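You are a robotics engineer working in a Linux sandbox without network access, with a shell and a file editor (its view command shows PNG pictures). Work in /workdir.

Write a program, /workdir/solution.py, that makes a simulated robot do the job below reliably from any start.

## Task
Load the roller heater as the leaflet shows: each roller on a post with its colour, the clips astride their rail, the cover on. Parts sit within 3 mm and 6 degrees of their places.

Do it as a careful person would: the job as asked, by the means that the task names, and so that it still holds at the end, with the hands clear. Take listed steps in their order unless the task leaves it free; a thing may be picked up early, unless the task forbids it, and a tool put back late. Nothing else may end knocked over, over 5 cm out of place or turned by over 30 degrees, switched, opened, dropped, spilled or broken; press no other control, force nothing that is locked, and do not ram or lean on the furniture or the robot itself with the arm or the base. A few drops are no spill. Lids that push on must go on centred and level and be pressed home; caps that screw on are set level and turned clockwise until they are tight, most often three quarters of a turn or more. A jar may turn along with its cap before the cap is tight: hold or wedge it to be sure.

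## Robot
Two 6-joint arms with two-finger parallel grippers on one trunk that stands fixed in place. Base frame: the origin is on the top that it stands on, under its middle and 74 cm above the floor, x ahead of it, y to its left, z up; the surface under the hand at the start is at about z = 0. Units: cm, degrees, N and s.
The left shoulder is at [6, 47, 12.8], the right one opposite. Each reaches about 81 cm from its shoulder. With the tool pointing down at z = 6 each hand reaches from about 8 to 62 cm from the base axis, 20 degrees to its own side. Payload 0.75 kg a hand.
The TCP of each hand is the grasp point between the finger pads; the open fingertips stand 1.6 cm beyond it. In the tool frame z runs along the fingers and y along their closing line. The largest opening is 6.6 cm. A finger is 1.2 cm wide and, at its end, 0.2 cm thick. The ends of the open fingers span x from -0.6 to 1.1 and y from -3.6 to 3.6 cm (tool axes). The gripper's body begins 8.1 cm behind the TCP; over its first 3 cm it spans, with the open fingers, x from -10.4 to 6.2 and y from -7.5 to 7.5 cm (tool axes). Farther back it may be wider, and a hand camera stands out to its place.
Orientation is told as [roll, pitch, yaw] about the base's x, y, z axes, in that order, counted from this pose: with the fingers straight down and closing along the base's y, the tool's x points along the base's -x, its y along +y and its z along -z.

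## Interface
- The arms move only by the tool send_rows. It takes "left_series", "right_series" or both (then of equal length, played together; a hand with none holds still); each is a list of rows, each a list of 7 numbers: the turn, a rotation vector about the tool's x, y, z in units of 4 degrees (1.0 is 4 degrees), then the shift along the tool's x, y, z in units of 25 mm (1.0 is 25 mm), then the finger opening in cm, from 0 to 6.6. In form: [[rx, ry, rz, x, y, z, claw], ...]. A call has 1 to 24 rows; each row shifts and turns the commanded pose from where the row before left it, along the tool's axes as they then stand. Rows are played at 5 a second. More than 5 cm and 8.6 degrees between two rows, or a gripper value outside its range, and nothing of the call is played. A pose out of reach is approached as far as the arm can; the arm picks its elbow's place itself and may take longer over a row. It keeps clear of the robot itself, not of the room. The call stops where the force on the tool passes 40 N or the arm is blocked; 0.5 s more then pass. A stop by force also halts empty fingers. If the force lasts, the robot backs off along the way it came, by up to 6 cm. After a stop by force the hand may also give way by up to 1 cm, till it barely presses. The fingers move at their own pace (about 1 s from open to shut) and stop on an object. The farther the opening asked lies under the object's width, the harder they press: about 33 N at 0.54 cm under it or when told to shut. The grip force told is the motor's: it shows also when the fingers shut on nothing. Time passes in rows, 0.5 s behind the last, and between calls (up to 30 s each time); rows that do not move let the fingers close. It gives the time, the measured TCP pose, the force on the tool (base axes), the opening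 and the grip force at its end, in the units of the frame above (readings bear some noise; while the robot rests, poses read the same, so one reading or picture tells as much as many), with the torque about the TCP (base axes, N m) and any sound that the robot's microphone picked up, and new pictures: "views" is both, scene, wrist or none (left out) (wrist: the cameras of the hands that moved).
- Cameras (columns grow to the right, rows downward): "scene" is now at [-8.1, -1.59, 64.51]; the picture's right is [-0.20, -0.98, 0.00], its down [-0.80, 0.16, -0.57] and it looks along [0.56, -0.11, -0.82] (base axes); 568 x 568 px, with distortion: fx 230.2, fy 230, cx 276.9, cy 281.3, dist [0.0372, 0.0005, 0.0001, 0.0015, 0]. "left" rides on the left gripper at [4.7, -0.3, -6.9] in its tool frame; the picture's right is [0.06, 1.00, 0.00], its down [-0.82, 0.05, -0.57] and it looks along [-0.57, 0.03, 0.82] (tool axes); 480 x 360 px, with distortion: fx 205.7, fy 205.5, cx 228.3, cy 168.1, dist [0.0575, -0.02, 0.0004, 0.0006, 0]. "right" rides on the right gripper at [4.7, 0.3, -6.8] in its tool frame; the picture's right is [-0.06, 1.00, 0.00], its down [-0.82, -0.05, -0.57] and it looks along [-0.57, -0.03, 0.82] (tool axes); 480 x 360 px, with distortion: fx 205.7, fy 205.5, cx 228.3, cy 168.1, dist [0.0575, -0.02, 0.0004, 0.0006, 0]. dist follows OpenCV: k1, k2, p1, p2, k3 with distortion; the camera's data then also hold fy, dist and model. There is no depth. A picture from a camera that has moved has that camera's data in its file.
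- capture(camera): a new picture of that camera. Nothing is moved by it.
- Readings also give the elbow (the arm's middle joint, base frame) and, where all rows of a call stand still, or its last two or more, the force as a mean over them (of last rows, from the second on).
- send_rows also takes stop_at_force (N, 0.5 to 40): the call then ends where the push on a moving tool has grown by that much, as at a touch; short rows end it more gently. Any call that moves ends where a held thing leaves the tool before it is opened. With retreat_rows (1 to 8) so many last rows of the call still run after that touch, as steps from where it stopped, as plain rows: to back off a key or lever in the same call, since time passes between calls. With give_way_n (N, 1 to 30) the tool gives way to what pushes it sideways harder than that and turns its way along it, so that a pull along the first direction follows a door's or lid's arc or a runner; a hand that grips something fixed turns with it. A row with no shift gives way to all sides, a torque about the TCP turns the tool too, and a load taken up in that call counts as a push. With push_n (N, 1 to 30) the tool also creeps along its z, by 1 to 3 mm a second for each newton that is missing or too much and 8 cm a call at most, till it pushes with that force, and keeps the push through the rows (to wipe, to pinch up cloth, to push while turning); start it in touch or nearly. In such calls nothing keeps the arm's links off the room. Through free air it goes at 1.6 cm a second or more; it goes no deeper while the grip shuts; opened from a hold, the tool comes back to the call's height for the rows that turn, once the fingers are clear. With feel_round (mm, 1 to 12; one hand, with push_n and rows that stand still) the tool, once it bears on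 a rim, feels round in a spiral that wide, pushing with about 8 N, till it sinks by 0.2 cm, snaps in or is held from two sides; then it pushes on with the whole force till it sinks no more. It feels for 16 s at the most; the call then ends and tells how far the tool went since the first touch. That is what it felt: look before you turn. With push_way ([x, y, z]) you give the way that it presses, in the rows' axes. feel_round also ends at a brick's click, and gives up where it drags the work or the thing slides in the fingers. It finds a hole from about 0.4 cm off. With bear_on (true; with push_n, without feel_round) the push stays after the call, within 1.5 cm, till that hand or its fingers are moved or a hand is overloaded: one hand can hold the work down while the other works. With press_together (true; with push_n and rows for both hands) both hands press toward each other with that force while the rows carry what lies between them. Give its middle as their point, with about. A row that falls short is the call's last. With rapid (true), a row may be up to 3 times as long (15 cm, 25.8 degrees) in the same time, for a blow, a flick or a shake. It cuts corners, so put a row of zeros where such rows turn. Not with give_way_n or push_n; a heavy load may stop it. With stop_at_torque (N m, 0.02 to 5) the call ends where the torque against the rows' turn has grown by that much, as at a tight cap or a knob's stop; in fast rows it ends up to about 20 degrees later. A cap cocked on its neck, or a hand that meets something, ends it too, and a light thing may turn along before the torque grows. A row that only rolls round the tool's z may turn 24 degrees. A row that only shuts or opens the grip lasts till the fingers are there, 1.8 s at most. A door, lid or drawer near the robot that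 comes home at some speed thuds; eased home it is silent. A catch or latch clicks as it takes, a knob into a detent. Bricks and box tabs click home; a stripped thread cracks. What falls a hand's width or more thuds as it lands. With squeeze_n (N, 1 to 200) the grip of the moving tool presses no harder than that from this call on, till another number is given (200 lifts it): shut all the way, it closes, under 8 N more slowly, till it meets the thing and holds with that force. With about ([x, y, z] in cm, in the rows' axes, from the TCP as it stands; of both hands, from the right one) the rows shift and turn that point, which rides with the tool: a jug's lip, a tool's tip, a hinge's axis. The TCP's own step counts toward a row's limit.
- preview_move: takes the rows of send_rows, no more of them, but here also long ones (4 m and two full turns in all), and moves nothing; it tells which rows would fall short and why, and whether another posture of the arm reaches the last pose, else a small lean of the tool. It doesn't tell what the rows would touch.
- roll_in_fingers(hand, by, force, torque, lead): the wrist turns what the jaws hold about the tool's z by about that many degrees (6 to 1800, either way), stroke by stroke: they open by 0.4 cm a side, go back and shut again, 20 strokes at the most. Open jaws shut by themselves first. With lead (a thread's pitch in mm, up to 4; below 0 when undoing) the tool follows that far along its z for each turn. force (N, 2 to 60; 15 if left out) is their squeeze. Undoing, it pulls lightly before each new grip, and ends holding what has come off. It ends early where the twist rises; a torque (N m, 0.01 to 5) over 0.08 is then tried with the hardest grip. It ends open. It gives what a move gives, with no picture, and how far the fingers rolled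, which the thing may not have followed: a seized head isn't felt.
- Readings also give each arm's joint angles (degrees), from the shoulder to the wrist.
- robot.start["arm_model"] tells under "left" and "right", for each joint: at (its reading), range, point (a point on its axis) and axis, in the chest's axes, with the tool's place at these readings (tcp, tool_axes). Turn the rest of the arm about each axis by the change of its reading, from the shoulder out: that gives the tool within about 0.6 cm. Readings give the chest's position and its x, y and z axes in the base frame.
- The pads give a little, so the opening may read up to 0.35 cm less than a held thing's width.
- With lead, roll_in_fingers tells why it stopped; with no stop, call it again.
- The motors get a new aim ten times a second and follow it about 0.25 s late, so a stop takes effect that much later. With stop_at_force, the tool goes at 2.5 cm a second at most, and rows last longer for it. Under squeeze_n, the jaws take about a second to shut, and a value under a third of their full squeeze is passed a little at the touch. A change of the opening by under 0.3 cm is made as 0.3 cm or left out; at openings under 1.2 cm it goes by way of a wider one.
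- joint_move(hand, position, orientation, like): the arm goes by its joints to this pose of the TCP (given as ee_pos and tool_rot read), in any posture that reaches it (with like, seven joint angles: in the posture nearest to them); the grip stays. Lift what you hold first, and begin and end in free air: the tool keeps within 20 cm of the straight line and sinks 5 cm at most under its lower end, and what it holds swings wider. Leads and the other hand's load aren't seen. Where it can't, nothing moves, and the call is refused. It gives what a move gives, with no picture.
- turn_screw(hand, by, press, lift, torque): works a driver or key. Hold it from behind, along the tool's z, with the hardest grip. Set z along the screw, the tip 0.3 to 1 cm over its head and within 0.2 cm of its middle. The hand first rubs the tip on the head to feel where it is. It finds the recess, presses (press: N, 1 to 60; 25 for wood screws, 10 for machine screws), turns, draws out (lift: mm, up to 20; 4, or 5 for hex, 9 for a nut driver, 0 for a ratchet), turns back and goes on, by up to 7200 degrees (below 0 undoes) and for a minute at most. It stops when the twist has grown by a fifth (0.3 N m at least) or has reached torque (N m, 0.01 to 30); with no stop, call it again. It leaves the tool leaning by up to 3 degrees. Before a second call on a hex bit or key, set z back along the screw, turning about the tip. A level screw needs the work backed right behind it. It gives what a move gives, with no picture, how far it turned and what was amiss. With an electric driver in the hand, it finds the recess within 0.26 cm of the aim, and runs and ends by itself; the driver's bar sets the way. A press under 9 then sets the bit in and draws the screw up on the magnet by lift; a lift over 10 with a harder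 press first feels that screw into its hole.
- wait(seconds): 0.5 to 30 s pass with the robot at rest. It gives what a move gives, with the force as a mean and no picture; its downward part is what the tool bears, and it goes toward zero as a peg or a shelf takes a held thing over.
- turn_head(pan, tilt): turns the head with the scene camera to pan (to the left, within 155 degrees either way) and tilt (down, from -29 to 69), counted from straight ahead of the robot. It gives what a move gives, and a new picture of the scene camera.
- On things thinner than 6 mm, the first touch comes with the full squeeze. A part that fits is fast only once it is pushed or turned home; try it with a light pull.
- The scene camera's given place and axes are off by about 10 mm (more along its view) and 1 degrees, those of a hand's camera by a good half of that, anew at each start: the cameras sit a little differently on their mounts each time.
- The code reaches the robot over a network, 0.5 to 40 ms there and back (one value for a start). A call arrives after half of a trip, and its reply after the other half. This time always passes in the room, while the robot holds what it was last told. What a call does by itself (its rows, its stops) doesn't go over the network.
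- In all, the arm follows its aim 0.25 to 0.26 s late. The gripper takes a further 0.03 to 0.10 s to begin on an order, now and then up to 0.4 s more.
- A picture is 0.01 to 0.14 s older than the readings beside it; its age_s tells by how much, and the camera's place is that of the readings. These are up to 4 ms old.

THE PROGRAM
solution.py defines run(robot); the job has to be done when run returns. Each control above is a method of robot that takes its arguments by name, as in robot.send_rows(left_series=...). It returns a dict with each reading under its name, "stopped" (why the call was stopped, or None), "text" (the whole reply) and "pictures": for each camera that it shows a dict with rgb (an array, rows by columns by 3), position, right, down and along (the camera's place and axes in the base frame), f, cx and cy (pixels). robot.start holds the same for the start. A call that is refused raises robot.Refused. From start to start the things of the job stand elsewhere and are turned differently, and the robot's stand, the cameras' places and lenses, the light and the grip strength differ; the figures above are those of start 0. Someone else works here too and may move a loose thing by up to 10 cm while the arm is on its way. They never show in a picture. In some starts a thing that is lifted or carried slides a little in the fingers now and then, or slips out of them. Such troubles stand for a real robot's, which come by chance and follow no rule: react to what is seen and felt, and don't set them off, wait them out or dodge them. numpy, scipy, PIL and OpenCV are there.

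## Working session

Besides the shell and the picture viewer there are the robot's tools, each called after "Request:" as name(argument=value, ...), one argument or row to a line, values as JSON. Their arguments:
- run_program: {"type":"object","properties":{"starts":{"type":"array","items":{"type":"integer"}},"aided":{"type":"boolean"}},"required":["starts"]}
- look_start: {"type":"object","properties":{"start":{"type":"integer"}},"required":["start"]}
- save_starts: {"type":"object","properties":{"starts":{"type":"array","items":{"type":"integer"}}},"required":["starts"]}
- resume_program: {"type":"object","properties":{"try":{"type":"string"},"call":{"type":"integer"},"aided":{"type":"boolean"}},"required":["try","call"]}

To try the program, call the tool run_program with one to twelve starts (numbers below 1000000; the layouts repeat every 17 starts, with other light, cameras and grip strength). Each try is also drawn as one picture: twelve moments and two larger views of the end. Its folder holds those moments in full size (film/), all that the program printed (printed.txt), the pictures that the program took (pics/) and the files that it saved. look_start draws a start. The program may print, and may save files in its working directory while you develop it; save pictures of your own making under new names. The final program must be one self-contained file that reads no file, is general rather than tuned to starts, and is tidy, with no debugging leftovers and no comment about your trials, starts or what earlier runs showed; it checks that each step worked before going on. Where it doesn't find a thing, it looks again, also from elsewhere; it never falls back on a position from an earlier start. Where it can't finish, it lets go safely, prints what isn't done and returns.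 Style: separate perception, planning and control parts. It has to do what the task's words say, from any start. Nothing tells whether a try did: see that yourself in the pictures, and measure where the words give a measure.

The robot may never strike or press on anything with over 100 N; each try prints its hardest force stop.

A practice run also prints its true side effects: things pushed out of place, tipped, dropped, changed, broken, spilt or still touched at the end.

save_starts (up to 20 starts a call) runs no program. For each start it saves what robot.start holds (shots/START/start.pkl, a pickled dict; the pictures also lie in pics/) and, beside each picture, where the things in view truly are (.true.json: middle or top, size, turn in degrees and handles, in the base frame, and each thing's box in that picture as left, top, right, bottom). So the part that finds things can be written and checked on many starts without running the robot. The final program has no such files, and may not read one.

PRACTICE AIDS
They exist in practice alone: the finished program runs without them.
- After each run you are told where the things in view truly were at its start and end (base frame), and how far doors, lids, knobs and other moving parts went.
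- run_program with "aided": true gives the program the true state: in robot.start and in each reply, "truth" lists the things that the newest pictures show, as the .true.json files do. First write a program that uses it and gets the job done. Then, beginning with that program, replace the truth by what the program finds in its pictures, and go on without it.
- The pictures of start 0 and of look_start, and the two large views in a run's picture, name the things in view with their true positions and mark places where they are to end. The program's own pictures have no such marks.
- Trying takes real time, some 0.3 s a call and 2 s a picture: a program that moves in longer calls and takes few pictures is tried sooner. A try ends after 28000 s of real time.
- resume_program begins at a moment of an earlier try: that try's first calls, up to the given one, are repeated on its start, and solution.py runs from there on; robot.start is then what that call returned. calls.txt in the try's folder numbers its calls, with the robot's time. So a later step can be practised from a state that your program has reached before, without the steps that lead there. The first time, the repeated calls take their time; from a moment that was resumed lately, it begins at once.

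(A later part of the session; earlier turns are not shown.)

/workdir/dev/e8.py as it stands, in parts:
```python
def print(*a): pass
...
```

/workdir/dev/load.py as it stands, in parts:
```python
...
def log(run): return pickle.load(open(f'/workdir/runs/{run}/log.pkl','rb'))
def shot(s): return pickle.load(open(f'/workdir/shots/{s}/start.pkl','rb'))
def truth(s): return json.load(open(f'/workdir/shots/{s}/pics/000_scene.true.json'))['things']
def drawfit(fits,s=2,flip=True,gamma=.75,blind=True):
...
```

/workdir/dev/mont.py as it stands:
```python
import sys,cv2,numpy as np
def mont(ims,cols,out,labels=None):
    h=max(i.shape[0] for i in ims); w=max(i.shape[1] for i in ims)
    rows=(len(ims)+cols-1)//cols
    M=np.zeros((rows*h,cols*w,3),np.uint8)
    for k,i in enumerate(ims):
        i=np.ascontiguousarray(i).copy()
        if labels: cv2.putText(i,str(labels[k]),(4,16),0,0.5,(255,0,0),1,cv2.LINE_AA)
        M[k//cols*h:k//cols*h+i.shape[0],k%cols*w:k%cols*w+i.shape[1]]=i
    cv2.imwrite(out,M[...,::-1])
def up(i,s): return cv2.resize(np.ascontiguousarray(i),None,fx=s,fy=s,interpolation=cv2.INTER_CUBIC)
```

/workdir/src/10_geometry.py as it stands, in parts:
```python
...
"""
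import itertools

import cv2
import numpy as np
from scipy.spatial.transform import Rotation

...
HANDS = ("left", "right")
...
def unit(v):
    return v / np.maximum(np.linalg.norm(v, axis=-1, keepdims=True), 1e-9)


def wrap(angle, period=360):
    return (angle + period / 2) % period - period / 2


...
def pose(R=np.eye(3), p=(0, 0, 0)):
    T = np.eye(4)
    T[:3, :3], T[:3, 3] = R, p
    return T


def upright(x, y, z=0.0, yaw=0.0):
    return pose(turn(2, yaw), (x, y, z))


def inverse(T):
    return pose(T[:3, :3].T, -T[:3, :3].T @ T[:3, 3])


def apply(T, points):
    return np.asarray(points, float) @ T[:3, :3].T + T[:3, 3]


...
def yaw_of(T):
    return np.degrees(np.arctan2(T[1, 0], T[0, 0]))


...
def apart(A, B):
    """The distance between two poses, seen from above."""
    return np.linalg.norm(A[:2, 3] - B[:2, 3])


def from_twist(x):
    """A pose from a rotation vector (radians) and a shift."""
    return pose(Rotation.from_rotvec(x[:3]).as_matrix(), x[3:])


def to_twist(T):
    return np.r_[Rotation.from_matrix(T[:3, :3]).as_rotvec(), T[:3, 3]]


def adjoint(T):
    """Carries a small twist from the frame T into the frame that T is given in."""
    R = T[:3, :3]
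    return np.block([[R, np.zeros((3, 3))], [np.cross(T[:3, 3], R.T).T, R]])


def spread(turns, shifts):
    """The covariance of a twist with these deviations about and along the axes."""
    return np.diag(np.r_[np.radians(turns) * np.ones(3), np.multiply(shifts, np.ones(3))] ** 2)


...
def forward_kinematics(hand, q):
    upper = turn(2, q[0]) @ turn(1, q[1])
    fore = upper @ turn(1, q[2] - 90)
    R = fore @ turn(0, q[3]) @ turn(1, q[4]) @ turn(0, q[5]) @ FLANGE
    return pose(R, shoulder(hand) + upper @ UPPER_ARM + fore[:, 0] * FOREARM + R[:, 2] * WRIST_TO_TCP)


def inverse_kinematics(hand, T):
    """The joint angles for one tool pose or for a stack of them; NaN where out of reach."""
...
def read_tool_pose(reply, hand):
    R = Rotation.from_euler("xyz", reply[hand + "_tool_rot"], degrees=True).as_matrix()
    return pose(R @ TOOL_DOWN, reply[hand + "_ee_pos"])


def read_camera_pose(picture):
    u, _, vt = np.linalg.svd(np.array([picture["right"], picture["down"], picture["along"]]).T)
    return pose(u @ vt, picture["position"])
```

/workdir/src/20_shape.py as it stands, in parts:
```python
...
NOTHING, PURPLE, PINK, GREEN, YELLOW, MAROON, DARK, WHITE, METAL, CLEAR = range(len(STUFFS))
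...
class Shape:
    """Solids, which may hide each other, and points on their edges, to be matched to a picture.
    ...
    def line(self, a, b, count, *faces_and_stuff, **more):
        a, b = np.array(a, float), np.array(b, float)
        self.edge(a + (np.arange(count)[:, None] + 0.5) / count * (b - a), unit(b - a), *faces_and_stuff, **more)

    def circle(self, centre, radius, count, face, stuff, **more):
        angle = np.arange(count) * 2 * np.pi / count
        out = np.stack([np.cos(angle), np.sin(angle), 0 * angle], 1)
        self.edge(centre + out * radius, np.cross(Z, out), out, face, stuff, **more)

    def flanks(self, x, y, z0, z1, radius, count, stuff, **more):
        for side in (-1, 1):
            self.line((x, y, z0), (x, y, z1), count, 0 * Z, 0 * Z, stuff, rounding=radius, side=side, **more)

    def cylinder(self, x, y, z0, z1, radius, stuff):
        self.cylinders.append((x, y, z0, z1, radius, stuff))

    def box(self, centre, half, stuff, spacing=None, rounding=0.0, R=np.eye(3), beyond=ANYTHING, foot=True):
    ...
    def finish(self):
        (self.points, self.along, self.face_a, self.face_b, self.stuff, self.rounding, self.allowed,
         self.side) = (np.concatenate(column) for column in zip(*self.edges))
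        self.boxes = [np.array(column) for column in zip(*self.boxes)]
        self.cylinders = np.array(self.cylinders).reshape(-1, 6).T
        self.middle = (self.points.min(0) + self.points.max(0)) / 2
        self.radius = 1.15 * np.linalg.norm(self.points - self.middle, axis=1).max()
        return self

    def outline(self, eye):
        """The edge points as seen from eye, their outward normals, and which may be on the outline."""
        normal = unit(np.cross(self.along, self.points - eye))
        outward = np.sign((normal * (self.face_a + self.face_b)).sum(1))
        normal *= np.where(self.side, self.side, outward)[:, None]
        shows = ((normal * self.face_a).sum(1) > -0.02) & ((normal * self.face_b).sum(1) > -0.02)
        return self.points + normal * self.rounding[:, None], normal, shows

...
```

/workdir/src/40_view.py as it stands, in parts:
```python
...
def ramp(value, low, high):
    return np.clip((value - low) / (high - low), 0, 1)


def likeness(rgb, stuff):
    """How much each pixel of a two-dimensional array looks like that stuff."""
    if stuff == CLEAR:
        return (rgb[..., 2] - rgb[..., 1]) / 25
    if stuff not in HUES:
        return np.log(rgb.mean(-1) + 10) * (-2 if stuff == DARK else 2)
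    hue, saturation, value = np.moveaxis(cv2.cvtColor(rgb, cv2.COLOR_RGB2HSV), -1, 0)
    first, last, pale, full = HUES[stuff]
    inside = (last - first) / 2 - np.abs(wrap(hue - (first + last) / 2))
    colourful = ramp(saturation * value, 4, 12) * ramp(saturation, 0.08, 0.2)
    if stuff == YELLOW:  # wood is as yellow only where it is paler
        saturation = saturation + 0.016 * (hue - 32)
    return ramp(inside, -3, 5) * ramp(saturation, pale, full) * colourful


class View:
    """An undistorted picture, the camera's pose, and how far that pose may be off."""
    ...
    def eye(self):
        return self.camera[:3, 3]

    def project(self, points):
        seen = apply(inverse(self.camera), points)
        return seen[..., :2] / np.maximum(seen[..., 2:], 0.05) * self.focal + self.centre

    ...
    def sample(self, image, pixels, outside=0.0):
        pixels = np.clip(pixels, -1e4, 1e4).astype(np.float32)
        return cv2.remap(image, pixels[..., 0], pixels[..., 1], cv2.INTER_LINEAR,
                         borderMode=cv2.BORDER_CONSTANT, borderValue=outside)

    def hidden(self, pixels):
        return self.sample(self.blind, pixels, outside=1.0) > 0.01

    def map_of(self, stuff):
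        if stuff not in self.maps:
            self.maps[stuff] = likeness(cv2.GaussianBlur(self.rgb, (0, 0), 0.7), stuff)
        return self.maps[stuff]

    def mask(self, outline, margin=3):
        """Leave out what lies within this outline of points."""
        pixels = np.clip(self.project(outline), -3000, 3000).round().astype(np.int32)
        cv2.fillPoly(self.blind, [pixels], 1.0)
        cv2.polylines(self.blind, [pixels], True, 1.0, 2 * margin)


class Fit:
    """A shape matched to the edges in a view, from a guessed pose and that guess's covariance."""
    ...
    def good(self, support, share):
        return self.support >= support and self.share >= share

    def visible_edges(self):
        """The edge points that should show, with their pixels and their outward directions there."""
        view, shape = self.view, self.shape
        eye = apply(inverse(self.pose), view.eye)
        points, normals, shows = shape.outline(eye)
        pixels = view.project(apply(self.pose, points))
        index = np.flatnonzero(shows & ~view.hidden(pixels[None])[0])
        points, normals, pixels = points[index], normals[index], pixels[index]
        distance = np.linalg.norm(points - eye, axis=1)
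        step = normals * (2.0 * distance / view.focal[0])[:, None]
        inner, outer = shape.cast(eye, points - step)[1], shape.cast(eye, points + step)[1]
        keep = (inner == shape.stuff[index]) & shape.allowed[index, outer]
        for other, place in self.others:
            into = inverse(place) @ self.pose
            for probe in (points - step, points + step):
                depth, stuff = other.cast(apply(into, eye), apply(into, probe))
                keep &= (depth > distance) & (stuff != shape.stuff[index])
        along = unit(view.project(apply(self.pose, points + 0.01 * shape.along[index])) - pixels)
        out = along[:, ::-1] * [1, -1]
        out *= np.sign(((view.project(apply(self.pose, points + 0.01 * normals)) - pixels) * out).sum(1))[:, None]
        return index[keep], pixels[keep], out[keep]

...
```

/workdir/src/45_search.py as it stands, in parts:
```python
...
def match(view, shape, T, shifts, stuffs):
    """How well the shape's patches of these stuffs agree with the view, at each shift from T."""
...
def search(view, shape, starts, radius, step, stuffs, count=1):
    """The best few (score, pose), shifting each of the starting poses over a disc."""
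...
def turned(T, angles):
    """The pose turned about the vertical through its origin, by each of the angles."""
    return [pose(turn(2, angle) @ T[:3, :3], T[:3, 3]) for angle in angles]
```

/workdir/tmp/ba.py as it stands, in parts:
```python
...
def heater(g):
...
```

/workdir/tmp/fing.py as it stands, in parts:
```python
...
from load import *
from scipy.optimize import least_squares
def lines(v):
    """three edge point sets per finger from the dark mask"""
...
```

View /workdir/tmp/a.png

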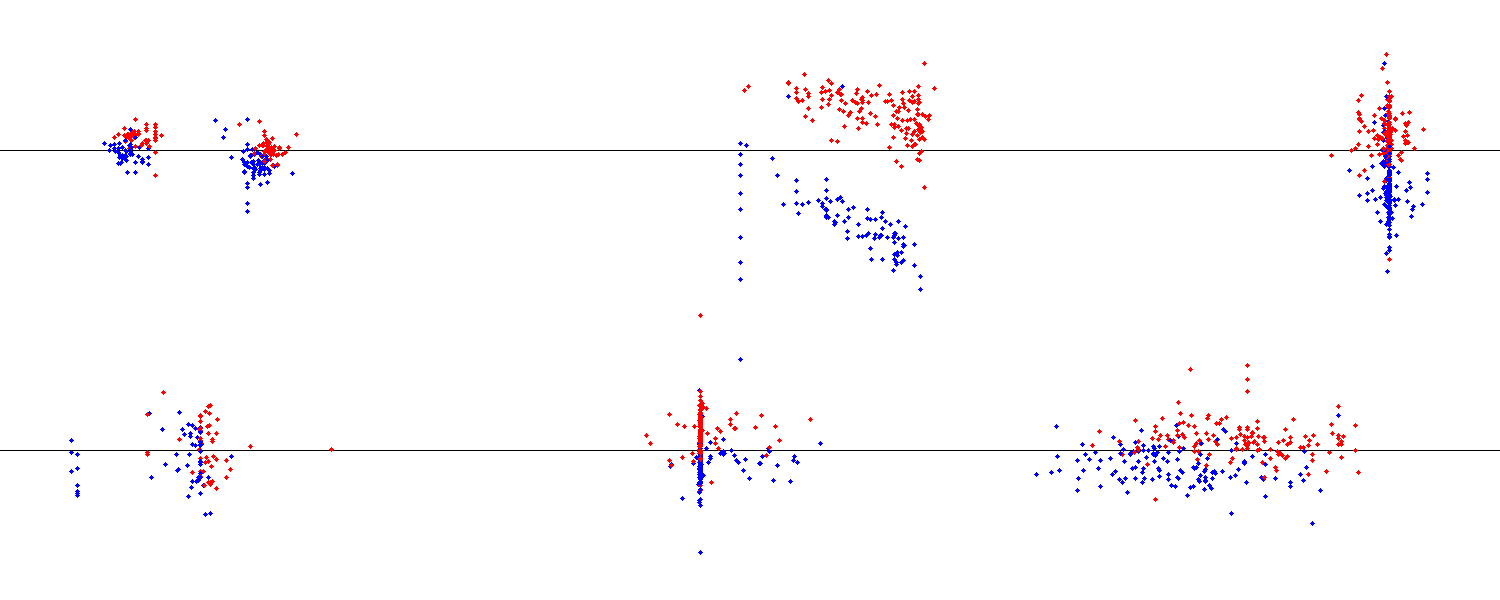

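```bash
cd /workdir && cat > src/30_things.py <<'E'
# ---- The things of the job --------------------------------------------------
# Each has its origin in the middle of its foot. The heater's x points to the clip rail,
# a clip's x runs across its rail, and the cover's x runs along its handle.

RIM_TOP, DECK_TOP, RAIL_TOP, POST_TOP = 4.1, 4.8, 7.0, 9.6
RAIL_X, ROLLER_HEIGHT, COVER_TOP = 10.4, 6.2, 8.2
POST_RADIUS = {PURPLE: 1.0, PINK: 0.72, GREEN: 0.47}


def roller_shape(colour, radius):
    shape, low, high, top = Shape(), 0.53, ROLLER_HEIGHT - 0.55, ROLLER_HEIGHT
    shape.cylinder(0, 0, 0, low, 0.97 * radius, WHITE)
    shape.cylinder(0, 0, low, high, 0.98 * radius, colour)
    shape.cylinder(0, 0, high, top, radius, WHITE)
    shape.cylinder(0, 0, top, top + 0.01, 0.484 * radius, colour)
    shape.circle(top * Z, 0.484 * radius, 32, 0 * Z, colour)
    shape.circle(top * Z, radius, 28, Z, WHITE, beyond=[NOTHING])
    shape.circle(high * Z, radius, 40, 0 * Z, WHITE, beyond=[colour])
    shape.circle(low * Z, 0.98 * radius, 40, 0 * Z, colour)
    shape.flanks(0, 0, low + 0.2, high - 0.3, 0.98 * radius, 16, colour)
    return shape.finish()


def clip_shape():
    shape = Shape()

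    def slab(a, b, half_thick, half_long, y=0.0):
        a, b = np.array([a[0], y, a[1]]), np.array([b[0], y, b[1]])
        along = unit(b - a)
        shape.box((a + b) / 2, (np.linalg.norm(b - a) / 2 + 0.12, half_long, half_thick), YELLOW, spacing=0.24,
                  R=np.c_[along, Y, np.cross(along, Y)])

    slab((-0.49, 2.53), (0.49, 2.53), 0.16, 1.2)
    for s in (-1, 1):
        slab((s * 0.49, 2.53), (s * 1.06, 1.71), 0.16, 1.2)
        slab((s * 1.06, 1.71), (s * 1.06, 0.89), 0.16, 1.2)
        slab((s * 0.45, 2.63), (s * 0.8, 3.72), 0.125, 0.79)
        for y in np.linspace(-0.99, 0.99, 4):
            slab((s * 1.06, 0.89), (s * 0.57, 0.19), 0.16, 0.21, y)
    return shape.finish()


def cover_shape():
    shape = Shape()
    shape.box((0, 0, COVER_TOP + 1.0), (3.52, 0.78, 1.0), MAROON, spacing=0.21, rounding=0.21)
    shape.box((0, 0, COVER_TOP / 2), (13.3, 7.25, COVER_TOP / 2), CLEAR, spacing=0.7, rounding=0.3)
    return shape.finish()


class Kind:
    """A sort of part.

    blocks  its bulk, as (half x, half y, radius, top) of rounded prisms
    width   the opening at which the fingers hold it
    pinch   the point of the tool that goes to the height grip on the part's axis
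    entry   the height over its seat at which it meets its post, rail or deck
    """

    def __init__(self, name, stuff, shape, blocks, width, pinch, grip, entry, squeeze=15):
        self.name, self.stuff, self.shape, self.blocks = name, stuff, shape, np.array(blocks, float)
        self.width, self.pinch, self.grip, self.entry, self.squeeze = width, np.array(pinch), grip, entry, squeeze
        self.round, self.height = not self.blocks[:, :2].any(), self.blocks[:, 3].max()


def roller_kind(name, colour, radius):
    return Kind(name, colour, roller_shape(colour, radius), [(0, 0, radius, ROLLER_HEIGHT)],
                2 * radius - 0.15, (0.3, 0, 1.7), ROLLER_HEIGHT - 2.1, POST_TOP - DECK_TOP)


ROLLERS = LARGE, MEDIUM, SMALL = (roller_kind("large purple roller", PURPLE, 1.86),
                                  roller_kind("medium pink roller", PINK, 1.43),
                                  roller_kind("small green roller", GREEN, 1.15))
CLIP = Kind("clip", YELLOW, clip_shape(), [(1.27, 1.2, 0, 2.4), (0.95, 0.8, 0, 3.85)],
            1.62, (0.25, 0, 0.85), 3.8, RAIL_TOP - DECK_TOP)
COVER = Kind("cover", MAROON, cover_shape(), [(13.3, 7.3, 0, COVER_TOP), (3.5, 0.8, 0, COVER_TOP + 2)],
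             1.45, (0.25, 0, 1.2), COVER_TOP + 1.0, DECK_TOP - RIM_TOP, squeeze=25)
KINDS = (*ROLLERS, CLIP, COVER)  # in the leaflet's order

# What goes where, in the heater's frame.
SLOTS = ([(LARGE, upright(-10.2 + 5.0 * k, 3.5, DECK_TOP)) for k in range(4)]
         + [(MEDIUM, upright(-10.6 + 3.8 * k, -3.8, DECK_TOP)) for k in range(3)]
         + [(SMALL, upright(0.5 + 3.1 * k, -3.8, DECK_TOP)) for k in range(3)]
         + [(CLIP, upright(RAIL_X, -4.5 + 3.0 * k, DECK_TOP)) for k in range(4)]
         + [(COVER, upright(0, 0, RIM_TOP))])


@functools.lru_cache(maxsize=4)
def heater_shape(loaded=frozenset()):
    shape = Shape()
    shape.box((0, 0, RIM_TOP / 2), (13.5, 7.5, RIM_TOP / 2), WHITE)
    shape.box((0, 0, (RIM_TOP + DECK_TOP) / 2), (12.9, 6.9, (DECK_TOP - RIM_TOP) / 2), DARK, spacing=0.45,
              rounding=0.26, beyond=[NOTHING, WHITE])
    shape.box((RAIL_X, 0, (DECK_TOP + RAIL_TOP) / 2), (0.26, 6.1, (RAIL_TOP - DECK_TOP) / 2 - 0.02), WHITE,
              spacing=0.45, rounding=0.05, beyond=[DARK])
    for k in range(-2, 3):
        shape.box((RAIL_X, 3.02 * k, DECK_TOP + 0.4), (0.79, 0.145, 0.4), WHITE, spacing=0.2, rounding=0.05,
                  beyond=[DARK])
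    for slot, (kind, seat) in enumerate(SLOTS):
        x, y, z = seat[:3, 3]
        if kind.round and slot in loaded:
            for _, _, low, high, radius, stuff in kind.shape.cylinders.T:
                shape.cylinder(x, y, z + low, z + high, radius + 0.1, stuff)
        elif kind.round:
            ring, post = kind.blocks[0, 2] + 0.16, POST_RADIUS[kind.stuff]
            shape.cylinder(x, y, z, z + 0.02, ring, kind.stuff)
            shape.cylinder(x, y, z, POST_TOP, post + 0.03, METAL)
            shape.circle(seat[:3, 3] + 0.02 * Z, ring, 28, 0 * Z, kind.stuff, beyond=[DARK])
            shape.flanks(x, y, z + 2.5, POST_TOP - 0.7, post, 4, METAL, beyond=[DARK])
        elif kind is CLIP and slot in loaded:
            for half_x, half_y, _, top in kind.blocks:
                shape.box((x, y, z + top / 2), (half_x + 0.1, half_y + 0.1, top / 2), YELLOW)
    return shape.finish()


# ---- The hand ---------------------------------------------------------------

TIP_NEAR, TIP_FAR = np.array([0.81, 0.03, 1.78]), np.array([-0.18, 0.0, 1.69])
OUTER_EDGE, INNER_EDGE = np.array([0.188, 0.483, -1.0]), np.array([-0.369, 0.103, -1.0])


def on_finger(points, side, opening):
    return (np.asarray(points) + opening / 2 * Y) * [1, side, 1]


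def finger_shape(opening):
    """The edges of both fingers that the hand's camera sees."""
    shape = Shape()
    for side in (-1, 1):
        near, far, outer, inner = on_finger([TIP_NEAR, TIP_FAR, TIP_NEAR + 3 * OUTER_EDGE,
                                             TIP_FAR + 3.7 * INNER_EDGE], side, opening)
        shape.line(near, outer, 20, X + Z, X + Z, DARK)
        shape.line(near, far, 7, -side * Y, -side * Y, DARK)
        shape.line(far, inner, 24, -side * Y - X, -side * Y - X, DARK)
    return shape.finish()


def finger_outline(side, opening):
    """A polygon round all that one finger may hide from the hand's camera."""
    knee, root = TIP_NEAR + 3.9 * OUTER_EDGE, TIP_FAR + 10.5 * INNER_EDGE
    return on_finger([root, TIP_FAR, TIP_NEAR, knee, knee + [0.3, 14, 0], root + 14 * Y], side, opening)


def hand_points(opening):
    """Points on the fingers, the camera and the gripper's body, for clearance checks."""
    points = []
    for back, side in itertools.product((0, 0.6, 1.2, 1.8, 2.4, 3, 3.6, 4.4, 5.5, 7, 8.5), (-1, 1)):
        xs = np.linspace(TIP_FAR[0] + back * INNER_EDGE[0], TIP_NEAR[0] + back * OUTER_EDGE[0], 3)
        ys = (back * INNER_EDGE[1], 0.12 + 0.44 * back)
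        points += [on_finger((x, y, 1.75 - back), side, opening) for x in xs for y in ys]
    points += list(itertools.product((3.3, 6.2), (-1.6, 1.6), (-6.0, -8.0)))
    points += list(itertools.product((-4.0, 1.0, 6.2), (-7.5, -3.7, 0, 3.7, 7.5), (-8.1,)))
    points += list(itertools.product((-10.4,), (-3.0, 0, 3.0), (-8.1,)))
    return np.array(points)


E
python - <<'E'
s=open('/workdir/src/10_geometry.py').read()
s=s.replace("import itertools\n","import functools\nimport itertools\n").replace("from scipy.spatial","from scipy.optimize import least_squares\nfrom scipy.spatial")
open('/workdir/src/10_geometry.py','w').write(s)
s=open('/workdir/src/40_view.py').read()
s=s.replace("        keep = (inner == shape.stuff[index]) & shape.allowed[index, outer]\n","        keep = ((inner == shape.stuff[index]) | shape.edges_only) & shape.allowed[index, outer]\n")
s=s.replace('''    return ramp(inside, -3, 5) * ramp(saturation, pale, full) * colourful
''','''    like = ramp(inside, -3, 5) * ramp(saturation, pale, full) * colourful
    return like - np.log(rgb[..., 1] / 150 + 0.1) if stuff == MAROON else like
''')
open('/workdir/src/40_view.py','w').write(s)
s=open('/workdir/src/20_shape.py').read()
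s=s.replace("        self.boxes = [np.array","        self.edges_only = not self.boxes and not self.cylinders\n        self.boxes = [np.array")
open('/workdir/src/20_shape.py','w').write(s)
E
cat > src/50_find.py <<'E'
def peaks(view, stuff, height, radius, ring=None, least=0.3, count=12):
    """Places at that height where a disc of the stuff shows, with none of it in a ring round it."""
    step = 0.2
    x, y = np.meshgrid(np.arange(0, 66, step), np.arange(-70, 70, step))
    points = np.stack([x, y, np.full_like(x, height)], -1)
    pixels = view.project(points)
    value = view.sample(view.map_of(stuff), pixels) * ~view.hidden(pixels)
    distance = np.hypot(*np.mgrid[-15:16, -15:16]) * step
    kernel = (distance <= radius) / (distance <= radius).sum()
    if ring:
        band = (distance >= ring[0]) & (distance <= ring[1])
        kernel = kernel - 1.3 * band / band.sum()
    score = cv2.filter2D(value, -1, kernel)
    places = []
    while len(places) < count and score.max() > least:
        row, column = np.unravel_index(score.argmax(), score.shape)
        places.append(points[row, column])
        cv2.circle(score, (int(column), int(row)), int(1.8 / step), 0.0, -1)
    return places


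def fit_heater(view, loaded, guess, doubt=spread((0.05, 0.05, 0.7), (0.25, 0.25, 0.03)), reaches=(8, 5, 3, 2.5)):
    fit = Fit(view, heater_shape(loaded), guess, doubt, reaches)
    return fit if fit.good(40, 0.55) else None


def find_heater(view, loaded, near=None, radius=32.0, swing=180):
    """Search for the heater round a pose, or on the whole table."""
    shape, stuffs = heater_shape(loaded), (DARK, PURPLE, PINK, GREEN)
    starts = turned(upright(30, 0) if near is None else near, np.arange(-swing, swing, 10) + 5)
    rough = search(view, shape, starts, radius, min(2.0, radius / 5), stuffs, count=4)
    fine = [search(view, shape, turned(T, (-6, -3, 0, 3, 6)), 2.0, 0.4, stuffs)[0] for _, T in rough]
    for score, T in sorted(fine, key=lambda entry: -entry[0])[:2]:
        fit = fit_heater(view, loaded, T, spread((0.05, 0.05, 3), (1, 1, 0.03)), (12, 9, 6, 4, 3, 2.5))
        if score > 0.2 and fit and fit.support >= 70:
            return fit
    return None


def fit_part(view, kind, guess, shift=0.3, tilt=0.3, swing=3.0, reaches=(6, 4, 3, 2.5), others=()):
    """Fit a part that should be within about that shift, tilt and turn of the guess."""
    doubt = spread((tilt, tilt, 0.001 if kind.round else swing), shift)
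    fit = Fit(view, kind.shape, guess, doubt, reaches, others)
    fit.score = match(view, kind.shape, fit.pose, np.zeros((1, 3)), [kind.stuff])[0]
    return fit if fit.good(25, 0.4) and fit.score > 0.4 else None


def find_part(view, kind, guess, radius, swing=0, others=()):
    """Search for a part within a radius and a turn of the guess."""
    step = 4 if kind is COVER else 12
    starts = [guess] if kind.round else turned(guess, np.arange(-(swing // step), swing // step + 1) * step)
    rough = search(view, kind.shape, starts, radius, max(0.15, radius / 12), [kind.stuff], count=3)
    fits = [fit_part(view, kind, T, swing=6, others=others) for score, T in rough if score > 0.35]
    return max(filter(None, fits), key=lambda fit: fit.score + fit.share, default=None)


def find_standing(view, kind):
    """All parts of a kind that stand on the table or on a tray."""
    foot = 0.4
    if kind.round:
        radius = kind.blocks[0, 2]
        places = peaks(view, kind.stuff, foot + ROLLER_HEIGHT, 0.42 * radius, (0.62 * radius, 0.92 * radius), 0.2)
    elif kind is CLIP:
        places = peaks(view, YELLOW, foot + 2.2, 1.1, least=0.5)
    else:
        places = peaks(view, MAROON, foot + COVER_TOP + 1.3, 0.8, (2.2, 3.0), least=0.5, count=25)
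    fits = []
    for x, y, _ in places:
        radius = 0.4 if kind.round else 1.0 if kind is CLIP else 3.0
        fit = find_part(view, kind, upright(x, y, foot), radius, swing=90)
        if fit and fit.score > 0.55 and fit.share > 0.5 and all(apart(fit.pose, f.pose) > 1.8 for f in fits):
            fits.append(fit)
    return fits


E
cat > src/55_calib.py <<'E'
# ---- Calibration ------------------------------------------------------------

OFFSET_DOUBT = np.array([1.2, 1.2, 1.2, 4.0, 4.0, 4.0])
SLACK_DOUBT = np.r_[np.radians([0.3] * 3), [0.1] * 3]
CAMERA_DOUBT = spread(0.25, 0.1)
UNCALIBRATED_DOUBT = spread(4.0, 1.2)
SCENE_DOUBT = spread(1.0, (0.7, 0.7, 1.2))


class HandModel:
    """Where a hand and its camera truly are, given the joints' readings."""

    def __init__(self, hand, mount):
        self.hand, self.mount = hand, mount
        self.offsets, self.slack = np.zeros(6), np.eye(4)
        self.doubt = UNCALIBRATED_DOUBT

    def tool(self, q):
        return forward_kinematics(self.hand, q + self.offsets) @ self.slack

    def joints(self, tool):
        return inverse_kinematics(self.hand, tool @ inverse(self.slack)) - self.offsets

    def view(self, picture, q, opening):
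        tool = self.tool(q)
        view = View(picture, tool @ self.mount, self.doubt)
        for side in (-1, 1):
            view.mask(apply(tool, finger_outline(side, opening)))
        return view

    def fit_mount(self, picture, opening):
        """Find the camera's place on the hand from the fingers' outline. Tells whether it did."""
        view, shape = View(picture, self.mount, spread(0.4, (0.35, 0.35, 0.6))), finger_shape(opening)
        points, normals, _ = shape.outline(view.eye)
        shifts = np.array(list(itertools.product(np.arange(-1.7, 1.71, 0.13), repeat=3)))[:, None]
        dark = cv2.GaussianBlur(ramp(view.rgb.max(2), 100, 50), (0, 0), 1.5)
        inside, outside = (view.sample(dark, view.project(shifts + points[::2] + k * normals[::2]))
                           for k in (-0.1, 0.1))
        guess = pose(p=shifts[(inside - outside).mean(1).argmax(), 0])
        fit = Fit(view, shape, guess, spread(0.01, 0.05), (8, 5, 3, 2.5))
        if fit.good(70, 0.7):
            self.mount = inverse(fit.pose) @ self.mount
        return fit.good(70, 0.7)


def calibrate(models, sightings, heater):
    """Fit the joints' offsets to sightings (hand, readings, fit) of the heater.

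    Returns the heater's pose and how badly each sighting disagrees, in standard deviations.
    """
    seen, scales = [], []
    for _, _, fit in sightings:
        seen.append(inverse(fit.view.camera) @ fit.pose)
        carry = adjoint(inverse(seen[-1]))
        covariance = np.linalg.inv(fit.information + 1e-3 * np.eye(6)) + carry @ CAMERA_DOUBT @ carry.T
        scales.append(np.linalg.inv(np.linalg.cholesky(covariance)))

    def misses(x):
        for hand, values in zip(HANDS, x[3:].reshape(2, 12)):
            models[hand].offsets, models[hand].slack = values[:6] * OFFSET_DOUBT, from_twist(values[6:] * SLACK_DOUBT)
        place = upright(x[0], x[1], 0, x[2])
        rows = [scale @ to_twist(inverse(models[hand].tool(q) @ models[hand].mount @ T) @ place)
                for (hand, q, _), T, scale in zip(sightings, seen, scales)]
        return np.concatenate([*rows, x[3:]])

    x = least_squares(misses, np.r_[heater[:2, 3], yaw_of(heater), np.zeros(24)], max_nfev=12).x
    return upright(x[0], x[1], 0, x[2]), np.linalg.norm(misses(x)[:-24].reshape(-1, 6), axis=1)


E
cat > tmp/t2.py <<'E'
import sys; sys.path.insert(0,'dev')
from load import *
ims=[]
for s in range(17):
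    r=shot(s); p=r['pictures']['scene']; v=View(p,read_camera_pose(p),SCENE_DOUBT); t0=time.time(); f=find_heater(v,frozenset()); t1=time.time()
    T=truth(s); h=T[0]; out='%d '%s
    out+='heater %d/%d err %s %.1f (%.1fs)'%(f.support,f.expected,(f.pose[:2,3]-h['centre'][:2]).round(1),wrap(yaw_of(f.pose)-h['yaw']),t1-t0) if f else 'NO HEATER'
    fs=[f] if f else []
    for k,nm in zip(KINDS,('large','medium','small','clip','cover')):
        F=find_standing(v,k); P=np.array([t['centre'][:2] for t in T if nm in t['name']]); d=[np.linalg.norm(P-f.pose[:2,3],axis=1).min() for f in F]
        out+=' | %s %d/%d fp %d'%(nm,sum(x<3 for x in d),len(P),sum(x>=3 for x in d)); fs+=F
    print(out,'%.1fs'%(time.time()-t1))
    if s in(8,12): ims.append(drawfit(fs,4,flip=False)[800:1500,500:1950])
    for h in HANDS:
        m=HandModel(h,inverse(read_tool_pose(r,h))@read_camera_pose(r['pictures'][h])); 
        if not m.fit_mount(r['pictures'][h],r[h+'_gripper_width']): print('mount failed',h)
mont(ims,1,'tmp/a.png')
E
python tmp/t2.py
```

```text
0 heater 481/586 err [-0.3 -0.7] 0.0 (1.1s) | large 1/4 fp 0 | medium 1/3 fp 0 | small 0/3 fp 0 | clip 4/4 fp 0 | cover 1/1 fp 0 13.6s
1 heater 496/534 err [0.6 0.3] -0.3 (0.9s) | large 3/4 fp 1 | medium 2/3 fp 0 | small 1/3 fp 2 | clip 4/4 fp 0 | cover 1/1 fp 0 13.5s
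2 heater 492/529 err [-0.2  0.4] 0.3 (0.9s) | large 4/4 fp 0 | medium 1/3 fp 0 | small 2/3 fp 0 | clip 4/4 fp 0 | cover 1/1 fp 0 14.0s
3 heater 495/541 err [-1.2  0.5] 1.0 (1.1s) | large 2/4 fp 0 | medium 0/3 fp 1 | small 1/3 fp 0 | clip 4/4 fp 0 | cover 0/1 fp 0 15.1s
4 heater 385/431 err [-0.3  0.1] -0.0 (1.2s) | large 3/4 fp 0 | medium 0/3 fp 0 | small 0/3 fp 0 | clip 4/4 fp 0 | cover 0/1 fp 0 17.2s
5 heater 449/488 err [-1.9  1.3] 0.4 (1.5s) | large 3/4 fp 1 | medium 1/3 fp 1 | small 2/3 fp 0 | clip 4/4 fp 0 | cover 1/1 fp 0 16.7s
6 heater 432/478 err [ 0.4 -0.8] 0.9 (1.1s) | large 0/4 fp 0 | medium 0/3 fp 0 | small 0/3 fp 0 | clip 4/4 fp 0 | cover 0/1 fp 0 15.7s
7 heater 530/592 err [1.5 1. ] 1.3 (1.1s) | large 3/4 fp 1 | medium 3/3 fp 0 | small 1/3 fp 0 | clip 1/4 fp 3 | cover 0/1 fp 0 15.8s
8 heater 400/446 err [-0.9  0. ] -0.2 (1.3s) | large 4/4 fp 0 | medium 3/3 fp 0 | small 2/3 fp 0 | clip 4/4 fp 0 | cover 0/1 fp 0 16.1s
9 heater 431/481 err [ 2.4 -0.6] 0.3 (1.3s) | large 3/4 fp 1 | medium 0/3 fp 0 | small 2/3 fp 1 | clip 4/4 fp 0 | cover 1/1 fp 0 17.4s
10 heater 449/497 err [ 0.2 -0. ] 0.4 (1.3s) | large 4/4 fp 0 | medium 0/3 fp 0 | small 2/3 fp 0 | clip 4/4 fp 0 | cover 1/1 fp 0 15.5s
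11 heater 483/575 err [-1.9  0.2] -0.8 (1.1s) | large 4/4 fp 0 | medium 0/3 fp 0 | small 2/3 fp 0 | clip 4/4 fp 0 | cover 0/1 fp 0 16.4s
12 heater 304/394 err [ 0.1 -1.6] 0.4 (1.3s) | large 1/4 fp 0 | medium 3/3 fp 0 | small 0/3 fp 0 | clip 4/4 fp 0 | cover 0/1 fp 0 16.0s
13 heater 424/453 err [-0.  -1.2] -0.3 (1.1s) | large 4/4 fp 0 | medium 1/3 fp 0 | small 2/3 fp 0 | clip 4/4 fp 0 | cover 1/1 fp 0 14.5s
14 heater 377/426 err [ 1.  -0.8] 1.1 (1.1s) | large 3/4 fp 0 | medium 1/3 fp 0 | small 0/3 fp 0 | clip 4/4 fp 0 | cover 0/1 fp 0 14.1s
15 heater 523/603 err [-0.4  0.4] -0.0 (1.2s) | large 4/4 fp 0 | medium 0/3 fp 0 | small 3/3 fp 0 | clip 4/4 fp 0 | cover 1/1 fp 0 15.4s
16 heater 538/600 err [ 0.1 -1. ] 0.2 (1.1s) | large 4/4 fp 0 | medium 2/3 fp 0 | small 3/3 fp 0 | clip 4/4 fp 0 | cover 1/1 fp 0 15.4s
```

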